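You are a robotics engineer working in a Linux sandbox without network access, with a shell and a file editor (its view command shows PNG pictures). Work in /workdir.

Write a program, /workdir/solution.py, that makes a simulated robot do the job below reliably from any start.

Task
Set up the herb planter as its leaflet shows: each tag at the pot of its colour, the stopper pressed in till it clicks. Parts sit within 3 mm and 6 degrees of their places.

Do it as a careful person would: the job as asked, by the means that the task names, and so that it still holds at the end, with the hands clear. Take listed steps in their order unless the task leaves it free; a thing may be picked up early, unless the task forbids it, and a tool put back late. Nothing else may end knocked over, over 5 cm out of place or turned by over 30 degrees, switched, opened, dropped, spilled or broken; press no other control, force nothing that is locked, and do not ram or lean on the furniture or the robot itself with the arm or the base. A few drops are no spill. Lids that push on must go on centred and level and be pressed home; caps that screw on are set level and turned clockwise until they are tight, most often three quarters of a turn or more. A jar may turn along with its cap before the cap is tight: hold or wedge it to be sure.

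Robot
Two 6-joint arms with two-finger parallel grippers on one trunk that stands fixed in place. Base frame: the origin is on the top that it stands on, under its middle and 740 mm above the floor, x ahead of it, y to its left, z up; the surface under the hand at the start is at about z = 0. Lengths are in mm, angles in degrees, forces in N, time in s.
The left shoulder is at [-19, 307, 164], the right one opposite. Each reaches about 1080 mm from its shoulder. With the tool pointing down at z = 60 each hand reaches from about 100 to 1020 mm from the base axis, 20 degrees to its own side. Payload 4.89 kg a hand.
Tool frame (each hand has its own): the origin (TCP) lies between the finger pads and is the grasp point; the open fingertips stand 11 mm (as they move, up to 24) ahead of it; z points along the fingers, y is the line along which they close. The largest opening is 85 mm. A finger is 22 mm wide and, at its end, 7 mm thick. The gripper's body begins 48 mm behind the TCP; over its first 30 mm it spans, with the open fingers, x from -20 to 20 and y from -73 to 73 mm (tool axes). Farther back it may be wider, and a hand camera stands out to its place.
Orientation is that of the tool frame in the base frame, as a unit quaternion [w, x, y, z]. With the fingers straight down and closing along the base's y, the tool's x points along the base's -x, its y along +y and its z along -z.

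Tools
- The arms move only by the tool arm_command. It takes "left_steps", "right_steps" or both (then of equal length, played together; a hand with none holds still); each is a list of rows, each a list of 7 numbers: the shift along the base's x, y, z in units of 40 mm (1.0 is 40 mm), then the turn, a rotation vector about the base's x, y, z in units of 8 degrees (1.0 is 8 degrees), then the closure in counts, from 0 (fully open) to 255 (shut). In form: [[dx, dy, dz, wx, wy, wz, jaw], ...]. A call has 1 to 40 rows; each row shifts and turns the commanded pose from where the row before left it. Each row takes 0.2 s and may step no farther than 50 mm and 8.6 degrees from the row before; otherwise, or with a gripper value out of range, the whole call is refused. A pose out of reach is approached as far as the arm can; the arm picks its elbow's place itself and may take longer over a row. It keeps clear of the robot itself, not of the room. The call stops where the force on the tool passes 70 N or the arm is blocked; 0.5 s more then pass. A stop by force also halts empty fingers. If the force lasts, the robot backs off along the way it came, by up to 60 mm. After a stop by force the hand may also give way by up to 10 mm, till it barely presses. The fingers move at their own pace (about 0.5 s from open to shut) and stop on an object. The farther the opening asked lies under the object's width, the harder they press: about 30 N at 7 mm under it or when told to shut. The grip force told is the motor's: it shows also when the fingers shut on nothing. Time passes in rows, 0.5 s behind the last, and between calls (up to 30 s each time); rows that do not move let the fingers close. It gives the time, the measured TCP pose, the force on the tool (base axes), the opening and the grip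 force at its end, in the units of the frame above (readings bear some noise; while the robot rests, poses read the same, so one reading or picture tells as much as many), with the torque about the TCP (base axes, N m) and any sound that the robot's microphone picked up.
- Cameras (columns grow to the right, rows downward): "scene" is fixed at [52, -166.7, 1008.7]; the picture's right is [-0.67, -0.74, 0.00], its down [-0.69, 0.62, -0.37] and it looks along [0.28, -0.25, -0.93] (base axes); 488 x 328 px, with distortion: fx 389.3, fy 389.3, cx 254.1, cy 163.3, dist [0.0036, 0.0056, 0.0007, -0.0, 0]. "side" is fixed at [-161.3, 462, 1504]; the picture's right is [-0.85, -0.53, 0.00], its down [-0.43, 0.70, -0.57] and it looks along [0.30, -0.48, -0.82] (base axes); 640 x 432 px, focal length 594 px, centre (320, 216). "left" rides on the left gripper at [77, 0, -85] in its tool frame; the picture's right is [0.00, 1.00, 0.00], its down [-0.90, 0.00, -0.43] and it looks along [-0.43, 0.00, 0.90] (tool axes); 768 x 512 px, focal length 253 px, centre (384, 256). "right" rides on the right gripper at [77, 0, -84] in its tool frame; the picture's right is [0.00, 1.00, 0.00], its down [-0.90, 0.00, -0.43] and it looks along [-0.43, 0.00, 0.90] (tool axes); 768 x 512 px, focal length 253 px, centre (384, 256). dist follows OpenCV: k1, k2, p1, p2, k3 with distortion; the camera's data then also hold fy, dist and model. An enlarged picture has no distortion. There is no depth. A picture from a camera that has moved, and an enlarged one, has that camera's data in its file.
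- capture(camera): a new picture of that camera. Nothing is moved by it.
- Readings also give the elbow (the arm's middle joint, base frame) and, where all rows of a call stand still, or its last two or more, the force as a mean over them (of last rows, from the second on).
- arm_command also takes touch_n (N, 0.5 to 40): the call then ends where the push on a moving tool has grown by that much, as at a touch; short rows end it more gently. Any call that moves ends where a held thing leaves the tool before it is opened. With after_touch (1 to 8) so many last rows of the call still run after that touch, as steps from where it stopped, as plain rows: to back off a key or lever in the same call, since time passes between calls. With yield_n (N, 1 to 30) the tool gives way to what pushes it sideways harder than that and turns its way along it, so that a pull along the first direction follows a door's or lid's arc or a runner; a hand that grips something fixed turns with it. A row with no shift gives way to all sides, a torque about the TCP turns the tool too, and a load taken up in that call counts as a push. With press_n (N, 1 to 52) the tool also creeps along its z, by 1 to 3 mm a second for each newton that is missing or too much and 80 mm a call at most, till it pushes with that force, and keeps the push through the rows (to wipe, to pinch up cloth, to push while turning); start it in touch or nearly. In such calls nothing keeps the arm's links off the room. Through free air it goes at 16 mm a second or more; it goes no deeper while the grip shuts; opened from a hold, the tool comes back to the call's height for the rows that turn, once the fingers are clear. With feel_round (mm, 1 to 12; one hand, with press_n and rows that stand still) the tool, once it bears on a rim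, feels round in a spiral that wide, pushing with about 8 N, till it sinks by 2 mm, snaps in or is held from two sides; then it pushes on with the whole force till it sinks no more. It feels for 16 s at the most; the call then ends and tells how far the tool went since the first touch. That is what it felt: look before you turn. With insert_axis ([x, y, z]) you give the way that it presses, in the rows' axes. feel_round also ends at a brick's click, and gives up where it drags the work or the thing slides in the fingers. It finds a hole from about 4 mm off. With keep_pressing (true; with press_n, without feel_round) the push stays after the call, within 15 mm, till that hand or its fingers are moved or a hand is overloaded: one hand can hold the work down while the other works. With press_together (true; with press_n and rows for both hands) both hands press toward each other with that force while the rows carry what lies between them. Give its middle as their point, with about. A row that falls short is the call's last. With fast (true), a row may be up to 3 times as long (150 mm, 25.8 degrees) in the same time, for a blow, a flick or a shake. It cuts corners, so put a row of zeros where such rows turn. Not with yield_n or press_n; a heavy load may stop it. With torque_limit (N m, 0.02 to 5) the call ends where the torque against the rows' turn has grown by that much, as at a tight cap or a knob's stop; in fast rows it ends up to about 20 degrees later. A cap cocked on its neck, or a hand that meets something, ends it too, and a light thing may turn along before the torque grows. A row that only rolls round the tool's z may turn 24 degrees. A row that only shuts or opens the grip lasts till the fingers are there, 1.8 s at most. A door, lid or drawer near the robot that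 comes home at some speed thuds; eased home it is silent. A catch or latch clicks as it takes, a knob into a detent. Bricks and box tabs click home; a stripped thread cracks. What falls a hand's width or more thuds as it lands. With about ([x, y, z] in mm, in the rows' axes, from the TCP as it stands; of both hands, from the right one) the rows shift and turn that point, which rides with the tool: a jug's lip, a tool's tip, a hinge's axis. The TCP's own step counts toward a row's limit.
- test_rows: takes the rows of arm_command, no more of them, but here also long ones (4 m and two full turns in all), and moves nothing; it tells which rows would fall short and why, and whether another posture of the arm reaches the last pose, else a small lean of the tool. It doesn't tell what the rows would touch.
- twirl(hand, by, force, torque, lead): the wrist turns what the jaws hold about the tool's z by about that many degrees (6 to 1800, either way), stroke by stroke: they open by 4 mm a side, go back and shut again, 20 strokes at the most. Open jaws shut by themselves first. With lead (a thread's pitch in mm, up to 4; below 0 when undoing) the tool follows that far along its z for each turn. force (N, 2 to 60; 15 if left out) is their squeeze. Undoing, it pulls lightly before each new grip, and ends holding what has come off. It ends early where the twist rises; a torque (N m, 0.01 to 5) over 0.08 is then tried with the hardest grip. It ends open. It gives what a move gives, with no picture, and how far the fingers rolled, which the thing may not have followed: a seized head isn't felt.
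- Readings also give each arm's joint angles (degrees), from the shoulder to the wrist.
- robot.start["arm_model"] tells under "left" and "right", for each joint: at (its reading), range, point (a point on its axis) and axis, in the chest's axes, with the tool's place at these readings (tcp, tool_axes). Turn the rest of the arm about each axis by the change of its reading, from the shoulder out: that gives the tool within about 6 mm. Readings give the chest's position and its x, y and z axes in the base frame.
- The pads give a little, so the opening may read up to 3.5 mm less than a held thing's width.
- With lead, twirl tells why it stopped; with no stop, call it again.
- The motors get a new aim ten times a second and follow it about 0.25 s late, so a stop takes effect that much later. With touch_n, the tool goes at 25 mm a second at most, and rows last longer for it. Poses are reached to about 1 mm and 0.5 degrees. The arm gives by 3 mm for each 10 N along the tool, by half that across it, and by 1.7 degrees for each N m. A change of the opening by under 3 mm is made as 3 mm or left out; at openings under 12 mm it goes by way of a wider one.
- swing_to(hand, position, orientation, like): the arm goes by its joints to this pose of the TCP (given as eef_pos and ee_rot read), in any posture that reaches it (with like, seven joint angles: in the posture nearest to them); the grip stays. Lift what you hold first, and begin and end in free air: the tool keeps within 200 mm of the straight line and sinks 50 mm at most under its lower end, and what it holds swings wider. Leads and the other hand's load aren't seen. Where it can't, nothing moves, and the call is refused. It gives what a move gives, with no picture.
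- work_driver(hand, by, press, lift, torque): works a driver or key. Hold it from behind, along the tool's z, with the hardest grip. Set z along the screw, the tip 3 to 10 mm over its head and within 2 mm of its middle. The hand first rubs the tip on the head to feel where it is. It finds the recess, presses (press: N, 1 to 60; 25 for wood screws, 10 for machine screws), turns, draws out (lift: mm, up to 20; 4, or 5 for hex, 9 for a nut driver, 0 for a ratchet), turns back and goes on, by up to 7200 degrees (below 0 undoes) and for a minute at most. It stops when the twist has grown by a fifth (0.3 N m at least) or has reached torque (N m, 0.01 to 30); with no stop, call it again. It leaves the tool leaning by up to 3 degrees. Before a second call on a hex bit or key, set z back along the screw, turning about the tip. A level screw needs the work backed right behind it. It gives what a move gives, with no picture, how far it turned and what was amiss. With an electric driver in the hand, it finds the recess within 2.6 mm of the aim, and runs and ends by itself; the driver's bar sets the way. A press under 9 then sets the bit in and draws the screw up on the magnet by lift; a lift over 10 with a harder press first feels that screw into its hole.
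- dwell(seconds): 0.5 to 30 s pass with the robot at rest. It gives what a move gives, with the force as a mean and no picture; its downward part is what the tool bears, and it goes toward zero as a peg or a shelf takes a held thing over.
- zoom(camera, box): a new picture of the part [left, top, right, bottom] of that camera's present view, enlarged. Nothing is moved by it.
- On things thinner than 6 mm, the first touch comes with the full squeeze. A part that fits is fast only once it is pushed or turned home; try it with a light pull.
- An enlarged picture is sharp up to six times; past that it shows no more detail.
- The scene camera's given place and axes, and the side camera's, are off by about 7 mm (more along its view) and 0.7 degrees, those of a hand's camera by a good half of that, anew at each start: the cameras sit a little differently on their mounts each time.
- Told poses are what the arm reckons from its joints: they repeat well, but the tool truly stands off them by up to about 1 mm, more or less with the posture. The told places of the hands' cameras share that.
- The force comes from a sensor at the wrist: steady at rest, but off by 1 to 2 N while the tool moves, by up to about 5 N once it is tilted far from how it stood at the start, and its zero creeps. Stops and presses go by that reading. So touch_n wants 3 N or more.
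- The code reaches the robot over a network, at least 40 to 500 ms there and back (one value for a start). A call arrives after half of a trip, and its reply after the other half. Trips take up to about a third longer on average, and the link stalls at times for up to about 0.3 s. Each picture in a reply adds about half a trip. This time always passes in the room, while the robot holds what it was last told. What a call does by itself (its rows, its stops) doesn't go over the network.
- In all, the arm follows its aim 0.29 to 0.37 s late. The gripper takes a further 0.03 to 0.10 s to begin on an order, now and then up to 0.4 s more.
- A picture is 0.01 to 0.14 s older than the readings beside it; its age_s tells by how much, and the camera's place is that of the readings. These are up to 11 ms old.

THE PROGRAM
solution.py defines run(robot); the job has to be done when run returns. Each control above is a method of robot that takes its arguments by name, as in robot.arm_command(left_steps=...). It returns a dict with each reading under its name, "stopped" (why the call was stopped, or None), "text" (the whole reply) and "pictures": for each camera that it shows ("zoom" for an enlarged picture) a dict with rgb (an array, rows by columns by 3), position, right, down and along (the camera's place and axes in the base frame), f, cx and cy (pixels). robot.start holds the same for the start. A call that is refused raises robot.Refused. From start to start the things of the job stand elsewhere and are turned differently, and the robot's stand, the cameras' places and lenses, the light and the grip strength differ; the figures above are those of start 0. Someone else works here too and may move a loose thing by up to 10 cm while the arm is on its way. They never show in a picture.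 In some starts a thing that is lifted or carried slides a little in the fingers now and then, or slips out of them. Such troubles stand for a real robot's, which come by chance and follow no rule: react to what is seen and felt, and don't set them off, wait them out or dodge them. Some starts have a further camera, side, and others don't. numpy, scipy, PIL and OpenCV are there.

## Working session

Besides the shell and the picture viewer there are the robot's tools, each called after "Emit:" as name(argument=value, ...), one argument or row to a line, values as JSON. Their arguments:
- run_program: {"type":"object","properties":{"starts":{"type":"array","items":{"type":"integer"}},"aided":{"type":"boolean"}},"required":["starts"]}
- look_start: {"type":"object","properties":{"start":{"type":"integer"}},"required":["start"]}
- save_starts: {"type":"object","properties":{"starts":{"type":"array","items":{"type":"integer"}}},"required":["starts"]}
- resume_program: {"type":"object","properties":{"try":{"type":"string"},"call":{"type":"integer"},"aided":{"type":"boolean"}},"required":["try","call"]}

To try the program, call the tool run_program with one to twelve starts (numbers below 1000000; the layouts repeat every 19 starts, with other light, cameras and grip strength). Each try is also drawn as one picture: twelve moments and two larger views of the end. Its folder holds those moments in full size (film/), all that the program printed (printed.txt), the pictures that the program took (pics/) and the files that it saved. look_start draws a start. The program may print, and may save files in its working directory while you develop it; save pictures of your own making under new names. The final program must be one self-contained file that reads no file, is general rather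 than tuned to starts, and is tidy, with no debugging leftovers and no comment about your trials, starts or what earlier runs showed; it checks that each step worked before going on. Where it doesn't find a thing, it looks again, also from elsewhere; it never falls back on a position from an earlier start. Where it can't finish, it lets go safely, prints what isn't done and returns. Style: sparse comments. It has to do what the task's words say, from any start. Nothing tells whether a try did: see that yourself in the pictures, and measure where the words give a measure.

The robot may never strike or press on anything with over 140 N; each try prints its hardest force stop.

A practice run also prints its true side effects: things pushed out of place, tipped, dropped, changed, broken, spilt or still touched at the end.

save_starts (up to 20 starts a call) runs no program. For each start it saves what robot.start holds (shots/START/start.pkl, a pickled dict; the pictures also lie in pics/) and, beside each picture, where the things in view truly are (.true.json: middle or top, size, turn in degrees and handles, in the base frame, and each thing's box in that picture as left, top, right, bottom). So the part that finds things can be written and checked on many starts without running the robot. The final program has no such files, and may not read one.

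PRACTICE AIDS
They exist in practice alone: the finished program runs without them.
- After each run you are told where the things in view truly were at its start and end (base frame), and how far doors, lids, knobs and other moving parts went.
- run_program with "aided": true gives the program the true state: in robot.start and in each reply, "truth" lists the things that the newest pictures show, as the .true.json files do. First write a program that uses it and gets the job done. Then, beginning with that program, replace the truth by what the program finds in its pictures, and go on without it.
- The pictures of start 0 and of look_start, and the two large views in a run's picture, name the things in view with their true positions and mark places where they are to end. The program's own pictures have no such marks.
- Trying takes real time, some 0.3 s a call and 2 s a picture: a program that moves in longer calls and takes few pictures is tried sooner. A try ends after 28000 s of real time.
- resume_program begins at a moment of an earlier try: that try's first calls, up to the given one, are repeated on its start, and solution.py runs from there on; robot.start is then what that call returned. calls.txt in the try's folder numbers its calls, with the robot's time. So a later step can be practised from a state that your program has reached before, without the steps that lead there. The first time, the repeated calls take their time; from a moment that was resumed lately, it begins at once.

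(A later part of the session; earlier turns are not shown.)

```bash
cd /workdir && cat dev/src/d_z_find* dev/src/e_mover*
```

```text
# ---------------------------------------------------------------- finding

MOUNT_PLAY = ((3, 3, 5, 0.3, 0.3, 0.3), None)
REACHES = (8, 5, 3, 2)


def is_upright_round(thing, pose):
    return thing.solids[0].is_round and abs(pose[2, 2]) > 0.9


def resting(thing, pose=None):
    """The freedom, for fit, of a thing that rests on something level."""
    return (20, 20, 0.1, 0.05, 0.05, 0.01 if is_upright_round(thing, thing.pose if pose is None else pose) else 20), np.eye(3)


def staying(thing):
    """The freedom, for fit, of a resting thing that has been measured before."""
    return (0.25, 0.25, 0.2, 0.05, 0.05, 0.01 if is_upright_round(thing, thing.pose) else 0.4), np.eye(3)


def over(thing, point, margin=0.0):
    return all(np.abs(carry(inv(thing.pose), point)[:2]) < thing.high[:2] + margin)


def rests(thing, supports):
    """The ways in which a thing may stand or lie: a pose over the origin, and what bears it (None for the table)."""
    holder, tank, deck = supports
    if thing is deck:
        return [(DECK_ON_TANK, deck)] if deck.fitted else [(np.eye(4), None), (shift(z=TANK_TOP - 4), tank)]
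    if not isinstance(thing, Part):
        return [(np.eye(4), None)]
    points = np.vstack([s.points for s in thing.solids if s.colour])
    leans = [turn(X, lean) for lean in (0, *thing.leans)]
    ways = [shift(z=-carry(lean, points)[:, 2].min()) @ lean for lean in leans]
    levels = [(0, None)] + [(t.pose[2, 3] + t.high[2], t) for t in (holder, deck) if t.pose is not None]
    found = [(shift(z=level) @ way, support) for way in ways for level, support in levels]
    found += [(shift(z=max(HOLDER_TOP - thing.sink, 5)), holder)] * bool(thing.high[0] < 25)
    return found + [(shift(z=DECK_ON_TANK[2, 3] + thing.seat[2, 3]), deck)] * deck.fitted


def is_borne(thing, pose, support, supports):
    """Whether a pose lies over what is to bear it."""
    spot = carry(pose, thing.middle)
    if support is None:
        return not any(t.pose is not None and t is not thing and over(t, spot, -8) for t in supports)
    return support.pose is None or support is thing or over(support, spot, 5)


def poses_at(thing, spot, supports):
    """All the poses in which a thing may rest with its middle over a spot."""
    for (rest, support), spin in product(rests(thing, supports), range(0, 360, 20)):
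        pose = shift(*spot[:2]) @ turn(Z, spin) @ shift(*-carry(rest, thing.middle)[:2]) @ rest
        if is_borne(thing, pose, support, supports) and not (spin and is_upright_round(thing, rest)):
            yield pose


def guesses(thing, view, depths, supports):
    """For each patch of the thing's colour and each way to rest, poses that put the thing behind the patch."""
    marked = np.uint8((view.mask(thing.colour) > 0.5) & (depths > 0))
    marked = cv2.morphologyEx(marked, cv2.MORPH_CLOSE, np.ones((3, 3), np.uint8))
    _, _, stats, middles = cv2.connectedComponentsWithStats(marked)
    anchors = [s.points.mean(0) for s in thing.solids if s.colour == thing.colour]
    face = np.prod(np.sort(thing.solids[0].high - thing.solids[0].low)[1:])
    for (area, pixel), (rest, support) in product(zip(stats[1:, 4], middles[1:]), rests(thing, supports)):
        poses = []
        for anchor in carry(rest, anchors):
            spot = view.on_level(pixel[None], anchor[2])[0]
            distance = norm(spot - view.eye)
            if distance < 900 and 0.05 < area * (distance / view.focal) ** 2 / face < 5:
                spins = [0] if is_upright_round(thing, rest) else range(0, 360, 20)
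                poses += [shift(*spot) @ turn(Z, spin) @ shift(*-anchor) @ rest for spin in spins]
        if poses and is_borne(thing, poses[0], support, supports):
            yield poses


def agreement(thing, pose, sights):
    """How well a pose agrees with the colours in views, given with their depths."""
    shares = np.array([view.overlap(thing, pose, depths) for view, depths in sights])
    return shares[:, 0] @ shares[:, 1] / (shares[:, 1].sum() + 0.25) * (1 if pose[2, 2] > 0.9 else 0.8)


def settle(thing, pose, sights):
    """Slides and turns a pose while that makes it agree better."""
    best, stride = agreement(thing, pose, sights), thing.radius / 6
    while stride > thing.radius / 50 + 0.5:
        centre, angle = carry(pose, thing.middle), np.degrees(stride / thing.radius) * 1.5
        moves = [shift(*stride * way) for way in (X, -X, Y, -Y)]
        if not is_upright_round(thing, pose):
            moves += [shift(*centre) @ turn(Z, a) @ shift(*-centre) for a in (angle, -angle)]
        scores = [agreement(thing, move @ pose, sights) for move in moves]
        if max(scores) > best + 1e-3:
            best, pose = max(scores), moves[np.argmax(scores)] @ pose
        else:
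            stride /= 2
    return pose


def polish(thing, pose, sights, others):
    """Fits a pose to the edges; gives how well colours and edges then agree, and the pose."""
    before, thing.pose = thing.pose, pose
    reaches = (10, 6, 3, 2) if thing.radius > 100 else (5, 3, 2)
    edges = fit([view for view, _ in sights], {thing: resting(thing)}, others, reaches)[thing]
    pose, thing.pose = thing.pose, before
    return edges if thing.colour == "wood" else agreement(thing, pose, sights) * (0.2 + 0.8 * edges), pose


def is_near(spot, centre, radius):
    return spot[0] > 20 and norm((spot - centre)[:2]) < radius


def locate(thing, sights, others, supports, centre, radius):
    """Searches for a thing within a radius; gives how well the best pose agrees, and that pose."""
    seeds = []
    for sight in sights:
        for poses in guesses(thing, *sight, supports):
            spot = carry(poses[0], thing.middle)
            if is_near(spot, centre, radius):
                score, pose = max(((agreement(thing, pose, [sight]), pose) for pose in poses), key=FIRST)
                if score > 0.08:
                    seeds.append((agreement(thing, pose, sights), pose))
    tried = []
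    for _, pose in sorted(seeds, key=FIRST, reverse=True):
        if all(norm(carry(pose - p, thing.middle)) > thing.radius / 2 or np.abs(pose - p)[2, 2:].max() > 0.5 for p in tried):
            tried.append(pose)
    flips = [np.eye(4), turn(Z, 180)] if thing is supports[2] else [np.eye(4)]
    poses = [settle(thing, pose, sights) for pose in tried[:6]]
    poses = [pose for pose in poses if is_near(carry(pose, thing.middle), centre, radius)]
    return max([(0.0, None)] + [polish(thing, pose @ flip, sights, others) for pose in poses for flip in flips], key=FIRST)


def room_around(views):
    """The walls behind and to the right, from where the table's wood ends, with what may stand out from them."""
    spots = []
    for view in views:
        wood = view.sample(view.mask("wood"), view.grid) > 0.8
        wood = cv2.erode(np.uint8(wood & ~view.robot.reshape(wood.shape)), np.ones((2, 2), np.uint8))
        _, labels, stats, _ = cv2.connectedComponentsWithStats(wood, connectivity=4)
        spots.append(view.table[((labels > 0) & (stats[labels, 4] > 150)).ravel()])
    spots = np.vstack(spots)
    spots = spots[(spots[:, 0] > 100) & (spots[:, 1] < 400)]
    back, side = np.sort(spots[:, 0])[-8], np.sort(spots[:, 1])[8] - 4
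    return [Thing("side wall", [block(3000, 400, 0, 2000)], pose=shift(0, side - 200)),
            Thing("back wall", [block(400, 3000, 0, 2000)], pose=shift(back + 200)),
            Thing("sill", [block(2000, 134, 245, 287)], pose=shift(back - 1433, side))]


# ---------------------------------------------------------------- moving

# the robot keeps its hands this much farther from the balls of an arm's foot, shoulder and upper arm
BODY_BERTH = np.array([25, 25, 10, 10, 10, 18, 18, 10, 10, 10, 10])


def line(start, end, step=40.0, degrees=8.0):
    """Poses from just after start to end, in even steps."""
    move, spin = end[:3, 3] - start[:3, 3], twist(start, end)
    count = int(max(norm(move) / step, norm(spin) / degrees)) + 1
    return [frame(turn(spin, t)[:3, :3] @ start[:3, :3], start[:3, 3] + t * move)
            for t in np.arange(1, count + 1) / count]


def ball_gaps(centres, balls):
    """Distance from each of centres (n, k, 3) to the nearest of balls (m, 4) or (n, m, 4)."""
    others = np.swapaxes(balls[..., :3], -1, -2)
    squares = (centres ** 2).sum(-1)[..., None] + (others ** 2).sum(-2)[..., None, :] - 2 * centres @ others
    return (np.sqrt(np.maximum(squares, 0)) - balls[..., None, :, 3]).min(-1)


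class Mover:
    """Moves the arms, clear of each other and of the things that it has been told of."""

    def __init__(self, robot):
        self.robot = robot
        self.arms = [Arm(name, robot.start) for name in ("right", "left")]
        self.things, self.clicks = [], 0
        self.random = np.random.default_rng(0)

    def other(self, arm):
        return self.arms[arm is self.arms[0]]

    def standing(self):
        """The things whose place is known and that no hand holds."""
        return [t for t in self.things if t.pose is not None and all(t is not a.held for a in self.arms)]

    def rows(self, arm, poses):
        jaw = float(np.clip((85.1 - arm.opening) * 3, 0, 255))
        return [[*((b[:3, 3] - a[:3, 3]) / 40).tolist(), *(twist(a, b) / 8).tolist(), jaw]
                for a, b in zip([arm.tool] + list(poses), poses)]

    def command(self, arm, poses, **options):
        """Runs through tool poses; gives the last reply."""
        rows = self.rows(arm, poses)
        for first in range(0, len(rows), 40):
            try:
                reply = self.robot.arm_command(**{arm.name + "_steps": rows[first:first + 40]}, **options)
            except self.robot.Refused as refusal:
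                raise Trouble(f"a move was refused: {refusal}") from refusal
            for each in self.arms:
                each.read(reply)
            self.clicks += "snap" in reply["text"] or "click" in reply["text"]
            if "left the tool" in (reply["stopped"] or ""):
                raise Trouble("what the hand held has slipped out")
            if reply["stopped"]:
                break
        return reply

    def follow(self, arm, poses, **options):
        """Runs through free air, and checks that the hand got there."""
        reply = self.command(arm, list(poses) + [poses[-1]], **options)
        if reply["stopped"] or norm(arm.tool[:3, 3] - poses[-1][:3, 3]) > 6 or norm(twist(arm.tool, poses[-1])) > 3:
            raise Trouble(f"the {arm.name} hand fell short: {reply['stopped']}")

    def set_jaws(self, arm, opening):
        arm.opening = opening
        self.command(arm, [arm.tool] * 3)

    def load(self, arm, opening, hold=None, part=None):
        """Balls (x, y, z, radius, room wanted) of the hand and of what it holds, in the tool frame."""
        balls = hand_balls(np.clip(opening, 0, 85))
        if part is None:
            return balls
        held = part.balls()
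        return np.vstack([balls, np.c_[carry(hold, held[:, :3]), held[:, 3], np.full(len(held), 7.0)]])

    def room(self, arm, joints, load, skip=(), other_joints=None, floor=0.0):
        """Room around the arm as a share of the room wanted: a row for each posture, a column for each obstacle."""
        joints = np.atleast_2d(joints)
        things = [t for t in self.standing() if t not in skip]
        room = np.full((len(joints), len(things) + 3), -9.0)
        good = ~np.isnan(joints[:, 0])
        if not good.any():
            return room
        tools, links = arm.forward(joints[good])
        hand = load[:, :3] @ np.swapaxes(tools[:, :3, :3], 1, 2) + tools[:, None, :3, 3]
        centres = np.concatenate([links[:, 4:, :3], hand], 1)
        radii = np.r_[links[0, 4:, 3], load[:, 3]]
        wanted = np.r_[np.full(links.shape[1] - 4, 16.0), load[:, 4]]
        gaps = [t.distance(centres.reshape(-1, 3), 130).reshape(centres.shape[:2]) - t.berth for t in things]
        fixed = np.vstack([self.other(arm).balls(other_joints), MAST])
        fixed[:11, 3] += BODY_BERTH
        links[:, :11, 3] += BODY_BERTH
        gaps.append(ball_gaps(centres, fixed[fixed[:, 3] > 8]) - 6)
        own = np.full(centres.shape[:2], np.inf)
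        outer = len(load) + 6
        own[:, -outer:] = ball_gaps(centres[:, -outer:], links[:, :11]) - 4
        front = np.r_[np.zeros(links.shape[1] - 4, bool), load[:, 2] > -170]
        own[:, front] = np.minimum(own[:, front], ball_gaps(centres[:, front], links[:, 11:21]) - 4)
        low = centres[..., 2].copy()
        low[:, -len(load):] -= floor
        room[good] = np.stack([((g - radii) / wanted).min(1) for g in gaps + [own, low]], 1)
        return room

    def lowest(self, tool, load):
        return (carry(tool, load[:, :3])[:, 2] - load[:, 3]).min()

    def cruise(self, start, end):
        """A height that clears the low things along the way between two points."""
        way = np.linspace(start, end, 20)[:, :2]
        tops = [carry(t.pose, list(product(*zip(t.low, t.high))))[:, 2].max() for t in self.standing()
                if norm(way - t.centre[:2]).min() < t.radius + 90]
        return max([top for top in tops if top < 200] + [75]) + 22

    def rise(self, arm, tool, load, height):
        """The pose straight above, at a height or as near to it as there is room."""
        heights = np.arange(0, max(height - self.lowest(tool, load), 0) + 10, 10)
        poses = np.array([shift(z=h) @ tool for h in heights])
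        room = self.room(arm, arm.inverse(poses), load).min(1)
        blocked = np.flatnonzero(room < min(room[0], 1.5) - 0.2)
        poses, room = poses[:blocked[0] if len(blocked) else None], room[:blocked[0] if len(blocked) else None]
        return poses[np.flatnonzero(room >= min(room.max(), 1.5))[-1]]

    def sweep(self, arm, start, end, step=40.0, degrees=8.0):
        """Postures along the straight way between two postures, in steps of the tool no longer than given."""
        tools = arm.forward(np.linspace(start, end, 25))[0]
        turns = np.einsum("nij,nij->n", tools[1:, :3, :3], tools[:-1, :3, :3])
        pace = max(norm(np.diff(tools[:, :3, 3], axis=0)).max() / step,
                   np.degrees(np.arccos(min((turns.min() - 1) / 2, 1))) / degrees,
                   np.abs(end - start).max() / 24 / 10)
        return np.linspace(start, end, int(24 * pace) + 2)[1:]

    def route(self, arm, start, end, load):
        """Postures at which to change course, on a short free way from start to end."""
        ends = np.array([start, end])
        floor = max(min(135, *(self.lowest(t, load) for t in arm.forward(ends)[0])) - 45, 0)
        at_ends = self.room(arm, ends, load, floor=floor)
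        for margin, count in ((2.0, 0), (2.0, 150), (1.2, 400), (0.8, 700)):
            need = np.minimum(at_ends.min(0) - 0.1, margin)
            spread = self.random.uniform(0.1, 1, (count, 1)) * (30, 30, 35, 40, 25, 45)
            nodes = start + self.random.random((count, 1)) * (end - start) + self.random.normal(size=(count, 6)) * spread
            nodes = nodes[np.isfinite(arm.inverse(arm.forward(nodes)[0])[:, 0])] if count else nodes
            nodes = nodes[arm.slack(nodes) > 0]
            if len(nodes):
                nodes = nodes[(self.room(arm, nodes, load, floor=floor) >= margin).all(1)
                              & (tilt(arm.forward(nodes)[0] @ DOWN) < max(50, *tilt(arm.forward(ends)[0] @ DOWN)))]
            nodes = np.vstack([ends, nodes])
            lengths = norm((nodes[:, None] - nodes) * JOINT_PACE) + 8
            free = set()
            for _ in range(150):
                previous = dijkstra(lengths, indices=1, return_predecessors=True)[1]
                if previous[0] < 0:
                    break
                path = [0]
                while path[-1] != 1:
                    path.append(previous[path[-1]])
                for a, b in zip(path, path[1:]):
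                    if (a, b) not in free:
                        postures = self.sweep(arm, nodes[a], nodes[b], 12, 5)
                        if (self.room(arm, postures, load, floor=floor) < need).any():
                            lengths[a, b] = lengths[b, a] = np.inf
                            break
                        free.add((a, b))
                else:
                    return nodes[path]
        raise Trouble(f"there is no free way for the {arm.name} arm")

    def travel(self, arm, goal, gently=False):
        """Takes the hand to a pose: straight if that is near and free, else up, across and (gently) down."""
        width = max(arm.width, arm.opening)
        load = self.load(arm, width, arm.hold, arm.held)
        if np.isnan(arm.inverse(goal)[0, 0]):
            raise Trouble(f"the {arm.name} arm does not reach there")
        if norm(goal[:3, 3] - arm.tool[:3, 3]) < 60 and norm(twist(arm.tool, goal)) < 20:
            joints = arm.inverse(np.array([arm.tool] + line(arm.tool, goal, 8, 3)))
            room = self.room(arm, joints, load)
            if np.abs(np.diff(joints, axis=0)).max() < 20 and (room >= np.minimum(room[[0, -1]].min(0) - 0.1, 1.5)).all():
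                return self.follow(arm, line(arm.tool, goal, 20))
        height = self.cruise(arm.tool[:3, 3], goal[:3, 3])
        first, last = self.rise(arm, arm.tool, load, height), self.rise(arm, goal, load, height)
        start = arm.inverse(first)[0]
        stops = self.route(arm, arm.joints if np.isnan(start[0]) else start, arm.inverse(last)[0], load)
        poses = line(arm.tool, first, 30) + [first]
        for a, b in zip(stops, stops[1:]):
            poses += list(arm.forward(self.sweep(arm, a, b))[0])
            poses.append(poses[-1])
        if gently:
            self.follow(arm, poses)
            self.follow(arm, line(arm.tool, goal, 10), touch_n=9)
        else:
            self.follow(arm, poses + line(last, goal, 30))

    def parks(self, arm):
        """Postures, high over the table, in which an arm can wait."""
        pans = (10, 45, -30) if arm.side > 0 else (-25, 10)
        return [np.array([pan, -20, 70, 50, 90, 0.0]) for pan in pans]

    def park(self, arm, joints=None):
        joints = self.parks(arm)[0] if joints is None else joints
        if np.abs(arm.joints - joints).max() > 3:
            self.travel(arm, arm.forward(joints)[0][0])

    def vantage(self, arm, target, distance, unlike=(), other_joints=None, skip=()):
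        """The cost and tool pose of the best free view of a point, from a direction unlike those given."""
        aim = shift(*carry(CAMERA, distance * np.array([0, -0.2, 0.98])))
        tools = np.array([shift(*target) @ turn(Z, spin) @ turn(Y, -lean) @ turn(X, roll) @ DOWN @ inv(aim)
                          for spin, lean, roll in product(range(0, 360, 20), (-15, 0, 15, 35), (0, -25, 25))])
        joints, load = arm.inverse(tools), self.load(arm, max(arm.width, arm.opening), arm.hold, arm.held)
        room = self.room(arm, joints, load, other_joints=other_joints, floor=60).min(1)
        eyes = (tools @ CAMERA)[:, :3, 3]
        cost = norm((joints - arm.joints) * JOINT_PACE) / 100 + tilt(tools @ DOWN) / 40 + 4 * np.maximum(2.5 - room, 0)
        for direction in unlike:
            cost += 5 * np.maximum(1 - norm(unit(eyes - target) - direction) / 0.6, 0)
        spots = target + 25 * np.array([0 * Z, X, -X, Y, -Y])
        others = np.vstack([MAST, self.other(arm).balls(other_joints)])
        best = (np.inf, None)
        for i in [i for i in np.argsort(cost) if room[i] > 1]:
            if cost[i] > best[0]:
                break
            hidden = behind_balls(eyes[i], spots, np.vstack([arm.forward(joints[i])[1][0], others]))
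            for thing in self.standing():
                if thing not in skip:
                    hidden |= thing.entry(eyes[i], spots) < 0.97
            total = cost[i] + 8 * hidden[0] + 6 * hidden.mean()
            if total < best[0]:
                best = (total, tools[i])
        return best
```

```bash
cd /workdir && cat dev/src/f_scene* dev/src/g_plan*
```

```text
# ---------------------------------------------------------------- keeping track of the table

class Scene(Mover):
    """Finds the things with the hands' cameras, and notices when they have moved."""

    def __init__(self, robot):
        super().__init__(robot)
        self.parts = make_parts()
        self.deck, self.tank, self.holder, self.leaflet = self.parts[0], make_tank(), make_holder(), make_leaflet()
        self.stopper, self.pots, self.tags = self.parts[1], self.parts[4:7], self.parts[7:]
        self.supports = self.holder, self.tank, self.deck
        self.things = [self.tank, self.leaflet, self.holder] + self.parts
        self.last_seen, self.doubted = {}, set()

    def others(self, thing):
        return [t for t in self.things if t.pose is not None and t is not thing]

    def calibrated(self):
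        return [arm for arm in self.arms if arm.calibrated]

    def base_of(self, part):
        return self.tank if part is self.deck else self.deck

    def seat(self, part):
        return self.base_of(part).pose @ part.seat

    def sights(self, thing, views):
        return [(view, view.depths(self.others(thing), thing.colour)) for view in views]

    def look(self, arm):
        if arm.held:
            arm.held.pose = arm.tool @ arm.hold
        picture = self.robot.capture(camera=arm.name)["pictures"][arm.name]
        return View(picture, arm, np.vstack([MAST] + [each.balls() for each in self.arms]))

    def make_way(self, arm, park):
        """Parks the other arm, if need be after this one has got out of its way."""
        try:
            self.park(self.other(arm), park)
        except Trouble:
            self.park(arm)
            self.park(self.other(arm), park)

    def look_at(self, target, distance, earlier=(), arms=None):
        """A view of a point from a direction unlike those of earlier views, or None."""
        unlike = [unit(view.eye - target) for view in earlier]
        skip = [t for t in self.standing() if t.distance(target[None])[0] < 5]
        options = []
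        for arm in arms or self.arms:
            park = self.parks(self.other(arm))[0]
            cost, tool = self.vantage(arm, target, distance, unlike, park, skip)
            options.append((cost + (not arm.calibrated) * (arm is self.arms[1]), arm, park, tool))
        for _, arm, park, tool in sorted(options, key=FIRST):
            if tool is not None:
                try:
                    self.make_way(arm, park)
                    self.travel(arm, tool)
                    return self.look(arm)
                except Trouble as trouble:
                    print(f"No view with the {arm.name} hand: {trouble}")
        return None

    def look_round(self, targets, distance, arms=None):
        views = []
        for target in targets:
            view = self.look_at(np.array(target, float), distance, views, arms)
            views += [view] * (view is not None)
        return views

    def adjust(self, views, things, freedom=resting):
        """Fits things and the cameras' mounts to views."""
        free = {thing: freedom(thing) for thing in things if thing.pose is not None}
        free.update({view.arm.mount: MOUNT_PLAY for view in views})
        return fit(views, free, self.others(None))

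    def calibrate(self, arm, views=()):
        """Learns how a hand's camera sits, from views of the deck from three sides."""
        spots = [carry(self.deck.pose, (x, 0, DECK_TOP)) for x in (60, -60, 0)]
        close = self.look_round(spots, 230, [arm])
        known = [t for t in [self.tank, self.holder] + self.parts if t in self.standing()]
        self.adjust(list(views) + close, known, resting if views else lambda thing: ((0.03,) * 6, np.eye(3)))
        arm.calibrated = True
        self.note("calibrated", self.deck, arm.name, np.r_[arm.mount.pose[:3, 3], twist(np.eye(4), arm.mount.pose)])
        return close

    def put(self, thing, pose):
        """Notes a thing's pose, and with it those of the parts fitted to it."""
        thing.pose = pose
        if thing is self.tank and pose is not None and pose[1, 0] > 0:
            thing.pose = pose @ turn(Z, 180)
        if thing is self.deck and self.deck.fitted and pose is not None:
            for part in self.parts[1:]:
                if part.fitted:
                    part.pose = pose @ part.seat
            if self.tank.pose is None or norm((pose - self.tank.pose)[:2, 3]) > 3:
                self.tank.pose = pose @ inv(DECK_ON_TANK)

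    def search(self, thing, views, centre, radius):
        """How well the best pose of a thing agrees with views, and that pose."""
        sights, others = self.sights(thing, views), self.others(thing)
        if thing is self.leaflet:
            starts = [shift(*self.tank.pose[:3, 3] + (160, y, 0)) @ turn(Z, -90) for y in (-60, 0, 60)]
            starts = [settle(thing, pose, sights) for pose in starts]
        elif thing is self.holder:
            tags = [p for p in self.tags if p.pose is not None and not p.fitted and p.pose[2, 2] > 0.9]
            starts = [shift(*tag.pose[:2, 3]) @ frame(tag.pose[:3, :3]) @ flip @ shift(*-slot[:2, 3])
                      for tag in tags for flip in tag.symmetry for slot in SLOTS]
            starts.sort(key=lambda pose: -sum((np.abs(carry(inv(pose), tag.centre)[:2]) < (65, 45)).all() for tag in tags))
            starts = starts[:6]
        else:
            return locate(thing, sights, others, self.supports, centre, radius)
        return max([(0.0, None)] + [polish(thing, pose, sights, others) for pose in starts], key=FIRST)

    def identify(self, views, things, least=0.2):
        """Looks in views for those of things whose place is unknown."""
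        for thing in things:
            if thing.pose is None:
                whole = (np.array([400, -200, 0]), 700) if self.tank.pose is None else (self.tank.centre, 600)
                score, pose = self.search(thing, views, *self.last_seen.get(thing, whole))
                self.note("identify", thing, score, pose)
                if score > (0.4 if thing is self.holder else least):
                    self.put(thing, pose)

    def identify_parts(self, views):
        """The pots first, and the holder by the tags that stand in it."""
        self.identify(views, [self.tank, self.deck] + self.parts[4:])
        if self.holder.pose is None:
            self.identify(views, [self.holder])
            for tag in self.tags:
                if self.holder.pose is not None and tag.pose is not None and over(self.holder, tag.centre):
                    tag.pose[2, 3] = 5 if tag.pose[2, 2] > 0.9 else tag.pose[2, 3]
        self.identify(views, self.parts[1:4])

    def survey(self):
        right, left = self.arms
        self.follow(left, line(left.tool, shift(330, 140, 470) @ DOWN))
        self.follow(right, line(right.tool, shift(330, -280, 470) @ DOWN))
        views = [self.look(arm) for arm in self.arms]
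        self.things += room_around(views)
        for spot in ((400, -200, 0), (350, -400, 0), (350, 0, 0)):
            self.identify(views, [self.tank])
            if self.tank.pose is None:
                views += self.look_round([spot], 500)
        if self.tank.pose is None:
            raise Trouble("the tank was not found")
        self.identify(views, [self.leaflet], least=0)
        x, y, _ = self.tank.centre
        views += self.look_round([(x - 50, y + 280, 30), (x - 20, y - 300, 30), (x - 230, y - 200, 30)], 380)
        self.identify(views, [self.deck])
        self.find(self.deck)
        self.adjust(views, [self.tank, self.deck])
        self.identify(views, self.pots)
        views += self.calibrate(right, views)
        self.identify_parts(views)
        self.adjust(views, [self.tank, self.holder] + self.parts)
        fit(views, {self.leaflet: resting(self.leaflet)}, self.others(None), (12,) + REACHES)
        self.things[-3:] = room_around(views)
        for part in self.parts:
            self.find(part)

    def find(self, thing):
        """Looks from more and more places till a thing's place is known."""
        x, y, _ = self.tank.centre
        spots = [(x + dx, y + dy, 30) for dx, dy in ((0, -310), (-220, -300), (130, -310), (-220, 0), (-150, 280), (80, 280),
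                                                     (60, 0), (-280, 200), (-150, 480), (80, 480))]
        if thing in self.last_seen:
            near = self.last_seen[thing][0] * (1, 1, 0) + 40 * Z
            spots = [near, near] + sorted(spots, key=lambda spot: norm(spot - near))
        views = []
        for i, spot in enumerate(spots):
            if thing.pose is not None:
                break
            if i == 2:
                self.last_seen.pop(thing, None)
            view = self.look_at(np.array(spot, float), 300, views[-1:])
            if view is not None:
                views.append(view)
                self.identify_parts(views[-3:])
        if thing.pose is None:
            raise Trouble(f"the {thing.name} was not found")

    def lose(self, thing, radius=160):
        if thing.pose is not None:
            self.last_seen[thing] = thing.centre, radius
        thing.pose = None

    def track(self, thing, view):
        """Measures a thing afresh in a view; tells whether it has moved, or is lost."""
        known, centre, others = thing.pose, thing.centre, self.others(thing)
        edges, fitted = self.remeasure(thing, [view], others)
        self.note("refresh", thing, edges, fitted)
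        if edges < 0.6:
            sights = self.sights(thing, [view])
            colours, seen = view.overlap(thing, fitted, sights[0][1])
            rival, pose = max(polish(thing, known, sights, others), self.search(thing, [view], centre, 150), key=FIRST)
            self.note("rival", thing, rival, pose, colours, seen)
            apart = norm(carry(pose, thing.middle) - centre) > 6 or not thing.solids[0].is_round and norm(twist(pose, known)) > 8
            if apart and rival > max(0.25, colours * (0.3 + 1.2 * edges)) and (colours < 0.4 or rival > 0.5):
                self.put(thing, pose)
                return True
            if seen > 0.4 and edges < 0.4 and thing not in self.doubted:
                self.doubted.add(thing)
                if colours < 0.1:
                    self.lose(thing)
                return True
        self.put(thing, fitted if edges > 0.35 else known)
        return norm(thing.centre - centre) > 6

    def refresh(self, view, target):
        """Tracks a target, and follows the loose things near it that have clearly gone; tells whether any has moved."""
        moved = self.track(target, view)
        if moved and self.holder.pose is not None and self.holder.distance(view.eye[None])[0] < 250:
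            score, _ = polish(self.holder, self.holder.pose, self.sights(self.holder, [view]), self.others(self.holder))
            self.note("refresh", self.holder, score, self.holder.pose)
            if score < 0.3 and not view.hidden(carry(self.holder.pose, [HOLDER_TOP * Z]), [])[0]:
                for part in self.parts:
                    if part in self.standing() and not part.fitted and over(self.holder, part.centre):
                        self.lose(part)
                self.lose(self.holder)
        for thing in self.parts:
            if thing in self.standing() and thing is not target and not thing.fitted and norm(thing.centre - view.eye) < 300:
                score, seen = view.overlap(thing, thing.pose, self.sights(thing, [view])[0][1])
                if seen > 0.6 and score < 0.1:
                    rival, pose = self.search(thing, [view], thing.centre, 130)
                    self.note("rival", thing, rival, pose)
                    if rival > 0.35 and norm(carry(pose, thing.middle) - thing.centre) > 12:
                        self.put(thing, pose)
                        moved = True
        return moved

    def seat_trials(self, part, views):
        """Measures a part's seat afresh; gives trials, for best_fit, of the part at and over it."""
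        base = self.base_of(part)
        edges, pose = self.remeasure(base, views, self.others(part))
        base.pose = pose if edges > 0.35 else base.pose
        seat, spin = self.seat(part), 0.01 if part.solids[0].is_round else 1
        return [(0, seat, ((0.3, 0.3, 0.5, 0.5, 0.5, spin), np.eye(3)), REACHES)] + [
            (0.12, shift(z=raised * part.sink) @ seat, ((1, 1, 2, 1.5, 1.5, spin), np.eye(3)), REACHES)
            for raised in (0.15, 0.35, 0.6, 1)]

    def remeasure(self, thing, views, others):
        """The share of its edges that are seen, and the pose, of a thing that should not have moved."""
        return best_fit(views, thing, others, [(0, thing.pose, staying(thing), REACHES[1:]),
                                               (0.1, thing.pose, resting(thing), REACHES)])

    def inspect(self, part, views, trials):
        """Gives a part the best pose out of trials; tells the share of its edges that are seen there."""
        share, part.pose = best_fit(views, part, self.others(None), trials)
        self.note("check", part, {0: share}, inv(self.seat(part)) @ part.pose, views[0])
        return share

    def study(self, part):
        """Makes out from three sides where and how a part rests; tells the share of its edges that are seen so."""
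        views = self.look_round([part.centre] * 3, 165 + part.radius, self.calibrated())
        if not views:
            return 0
        score, found = self.search(part, views, part.centre, 150)
        self.note("identify", part, score, found)
        poses = [part.pose, found] if score > 0.2 else [part.pose]
        spot = carry(poses[-1], part.middle)
        trials = [(0.03, pose, resting(part, pose), REACHES) for pose in poses + list(poses_at(part, spot, self.supports))]
        if norm(spot - carry(self.seat(part), part.middle)) < part.sink + 25:
            trials = self.seat_trials(part, views) + trials
        share = self.inspect(part, views, trials)
        if share < 0.65:
            askew = (5, 5, 5, 12, 12, 0.01 if part.solids[0].is_round else 12), part.pose[:3, :3]
            share = self.inspect(part, views, [(0, part.pose, staying(part), (2,)), (0.15, part.pose, askew, (12, 8) + REACHES)])
        if share < 0.4 and score < 0.35:
            self.lose(part)
            raise Trouble(f"the {part.name} is not where it seemed to be")
        return share

    def note(self, *args):
        pass


# ---------------------------------------------------------------- choosing grasps

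# park is the other arm's posture, hand the tool's pose in the part's frame, pick and place are turns of the part
Plan = namedtuple("Plan", "cost arm park grip hand pick place goal", defaults=[None] * 7)
STRADDLE = frame(np.array([Y, X, -Z]).T)


class Goal(namedtuple("Goal", "base spot")):
    """A place for a part: a pose on a thing or, with no base, on the table."""

    @property
    def pose(self):
        return self.base.pose @ self.spot if self.base else self.spot


def spins_for(part, pose, way):
    """Those of a part's symmetries with which the tool comes from above and its fingers close level."""
    tools = pose @ np.array(part.symmetry) @ way
    slopes = np.abs(tools[:, 2, 1])
    return [part.symmetry[i] for i in np.argsort(slopes) if tools[i, 2, 2] < -0.45 and slopes[i] < 0.2]


def hands(part, ends):
    """Ways to hold a part that suit both ends (pose, floor) of its move: cost, grip, tool in its frame, spins."""
    found = []
    for grip, lean in product(part.grips, range(-180, 180, 10)):
        way = turn(Z, grip.spin) @ turn(X, -lean) @ STRADDLE
        spins = [spins_for(part, pose, way) for pose, _ in ends]
        if not all(spins) or len(part.symmetry) == 1 and abs(lean) > 10:
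            continue
        tip, layers = fingertip(grip.width), len(np.unique(grip.patch[:, :2], axis=0))
        origins = grip.patch.mean(0) + carry(way, list(product(range(-20, 21), [0], np.arange(-14, 16) - tip)))
        x, _, z = np.moveaxis((grip.patch - origins[:, None]) @ way[:3, :3], 2, 0)
        pinched = (np.abs(x) < 9.5) & (z < tip - 2) & (z > tip - 34)
        touch = pinched.sum(1) / min(layers, 5)
        offset = (x * pinched).sum(1) / np.maximum(pinched.sum(1), 1)
        tips = origins[:, None] + carry(way, hand_balls(grip.width)[:15:5, :3])
        free = np.min([carry(pose @ spin[0], tips)[..., 2].min(1) - 3.7 - floor for (pose, floor), spin in zip(ends, spins)], 0)
        slant = np.mean([tilt(pose @ spin[0] @ way @ DOWN) for (pose, _), spin in zip(ends, spins)])
        view = np.degrees(np.arccos(unit(origins + (way @ CAMERA)[:3, 3] - grip.patch.mean(0))[:, 2]))
        cost = (0.15 * np.maximum(10 - touch, 0) + 0.03 * np.maximum(touch - 10, 0) + 0.5 * np.maximum(2.5 - free, 0)
                + 0.06 * np.abs(offset) + slant / 60 + np.maximum(view - 48, 0) / 18
                + np.maximum(22 - view, 0) / 30 * (part.sink > 30))
        cost[(touch < 4) | (free < 0.8)] = np.inf
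        kinds = (touch > 0, touch <= touch[cost.argmin()] - 3, offset > 4.5, offset < -4.5, free > 6.5)
        for i in {np.where(kind, cost, np.inf).argmin() for kind in kinds if np.isfinite(cost[kind]).any()}:
            found.append((cost[i], grip, shift(*origins[i]) @ way, spins))
    return sorted(found, key=FIRST)


def floor_under(part, pose):
    return min(carry(pose, s.points)[:, 2].min() for s in part.solids if s.colour)


def above(part, pose, tool, load):
    """How far to raise a tool so that the fingertips are well over a part."""
    top = max(carry(pose, s.points)[:, 2].max() for s in part.solids)
    return max(top + 18 - (carry(tool, load[:, :3])[:, 2] - load[:, 3]).min(), 25)


class Planner(Scene):
    """Chooses the hand, and the way to hold a part."""

    def __init__(self, robot):
        super().__init__(robot)
        self.failed = []

    def grasp_costs(self, arm, park, part, poses, grip, hand):
        """The cost of coming down on a part at each of poses, and the postures there."""
        load = np.vstack([hand_balls(grip.width + 2 * grip.play), hand_balls(grip.width)[:15:5]])
        tools = np.array(poses) @ hand
        lift = max(above(part, poses[0], tools[0], load), part.sink + 25)
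        skip = [part] + [self.tank] * (part is self.deck and over(self.tank, carry(poses[0], part.middle)))
        give = [0.7 * (t in self.tags and part in self.tags) for t in self.standing() if t not in skip] + [0] * 3
        costs = np.zeros(len(tools))
        for height in (0, lift / 3, lift):
            good = np.isfinite(costs)
            if good.any():
                joints = arm.inverse(shift(z=height) @ tools[good])
                room = self.room(arm, joints, load, skip, park) + give
                tight = (1 / np.clip(room, 0.1, 1.6) - 1 / 1.6).sum(1) + np.maximum(1 - arm.slack(joints) / 8, 0)
                costs[good] += np.where(room.min(1) > 0.1, tight, np.inf)
        return costs, arm.inverse(tools)

    def floor(self, part, pose):
        """The level of the surface around a part at a pose."""
        spot = carry(pose, part.middle)
        tops = [t.pose[2, 3] + t.high[2] for t in self.supports if t is not part and t.pose is not None and over(t, spot)]
        return floor_under(part, pose) if part is self.deck else max(tops + [0])

    def plan(self, part, goal, limit=np.inf):
        """The cheapest way to take a part and set it at a goal, if one costs less than a limit."""
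        best = Plan(limit)
        ways = hands(part, [(pose, self.floor(part, pose)) for pose in (part.pose, goal.pose)])
        for rank, arm in product(range(2), self.arms):
            park = self.parks(self.other(arm))[rank]
            for cost, grip, hand, (picks, places) in ways:
                cost += rank + 1.0 * (not arm.calibrated)
                if cost > best.cost - 0.3:
                    break
                cost += 1.5 * sum(p.arm is arm and norm(twist(p.hand, hand)) < 15 for p in self.failed)
                take, start = self.grasp_costs(arm, park, part, part.pose @ picks, grip, hand)
                if cost + take.min() < best.cost:
                    give, end = self.grasp_costs(arm, park, part, goal.pose @ places, grip, hand)
                    total = cost + take[:, None] + give + np.nan_to_num(norm((start[:, None] - end) * JOINT_PACE)) / 150
                    i, j = np.unravel_index(total.argmin(), total.shape)
                    if total[i, j] < best.cost:
                        best = Plan(total[i, j], arm, park, grip, hand, picks[i], places[j], goal)
        return best

    def best_pose(self, arm, park, part, poses, grip, hand):
        """The cost and index of the one of a part's poses at which a hand comes down best."""
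        costs, joints = self.grasp_costs(arm, park, part, poses, grip, hand)
        costs += np.nan_to_num(norm((joints - arm.joints) * JOINT_PACE)) / 150
        return costs.min(), costs.argmin()

    def replan(self, plan):
        """A plan with the turn at the goal that suits the part as it now sits in the fingers."""
        part, hand = plan.arm.held, inv(plan.arm.hold)
        spins = [plan.place] + list(part.symmetry)
        return plan._replace(place=spins[self.best_pose(plan.arm, plan.park, part, plan.goal.pose @ spins, plan.grip, hand)[1]])

    def stopovers(self, part):
        """Free places at which a part can be set down for a new grip."""
        others = self.others(part)
        if part in self.tags and self.holder.pose is not None:
            for slot in SLOTS:
                if all(norm((self.holder.pose @ slot - t.pose)[:2, 3]) > 22 for t in self.standing() if t in self.parts):
                    yield Goal(self.holder, slot)
        x, y, _ = self.tank.centre
        spots = np.array(list(product(np.arange(200, x - 90, 20), np.arange(y - 240, y + 240, 20), [20])))
        space = np.min([t.distance(spots) for t in others] + [ball_gaps(spots[None], a.balls())[0] for a in self.arms], 0)
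        spot = spots[np.argmax(np.minimum(space - part.radius, 100) - 0.05 * norm(spots - part.centre))]
        for (way, support), spin in product(rests(part, self.supports), (0, 180, 90, 270)):
            steady = 45 < tilt(way) < 120 or tilt(way) < 45 and part.solids[1].high[0] > max(9, part.high[0] / 2)
            if support is None and steady and not (spin and is_upright_round(part, way)):
                yield Goal(None, shift(*spot[:2]) @ turn(Z, spin) @ way)

    def choose(self, part):
        """The plan for a part's next move: to its seat or, if that is much easier, to a stopover."""
        seat, here = Goal(self.base_of(part), part.seat), part.pose
        best = self.plan(part, seat, 40)
        for goal in list(self.stopovers(part)) if best.cost > 6 else ():
            part.pose = goal.pose
            later = self.plan(part, seat, min(best.cost - 3, 8))
            part.pose = here
            first = self.plan(part, goal, best.cost - later.cost - 2) if later.arm else later
            if first.arm:
                best = first._replace(cost=first.cost + later.cost + 2)
        if not best.arm:
            raise Trouble(f"no hand gets at the {part.name}")
        return best
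```

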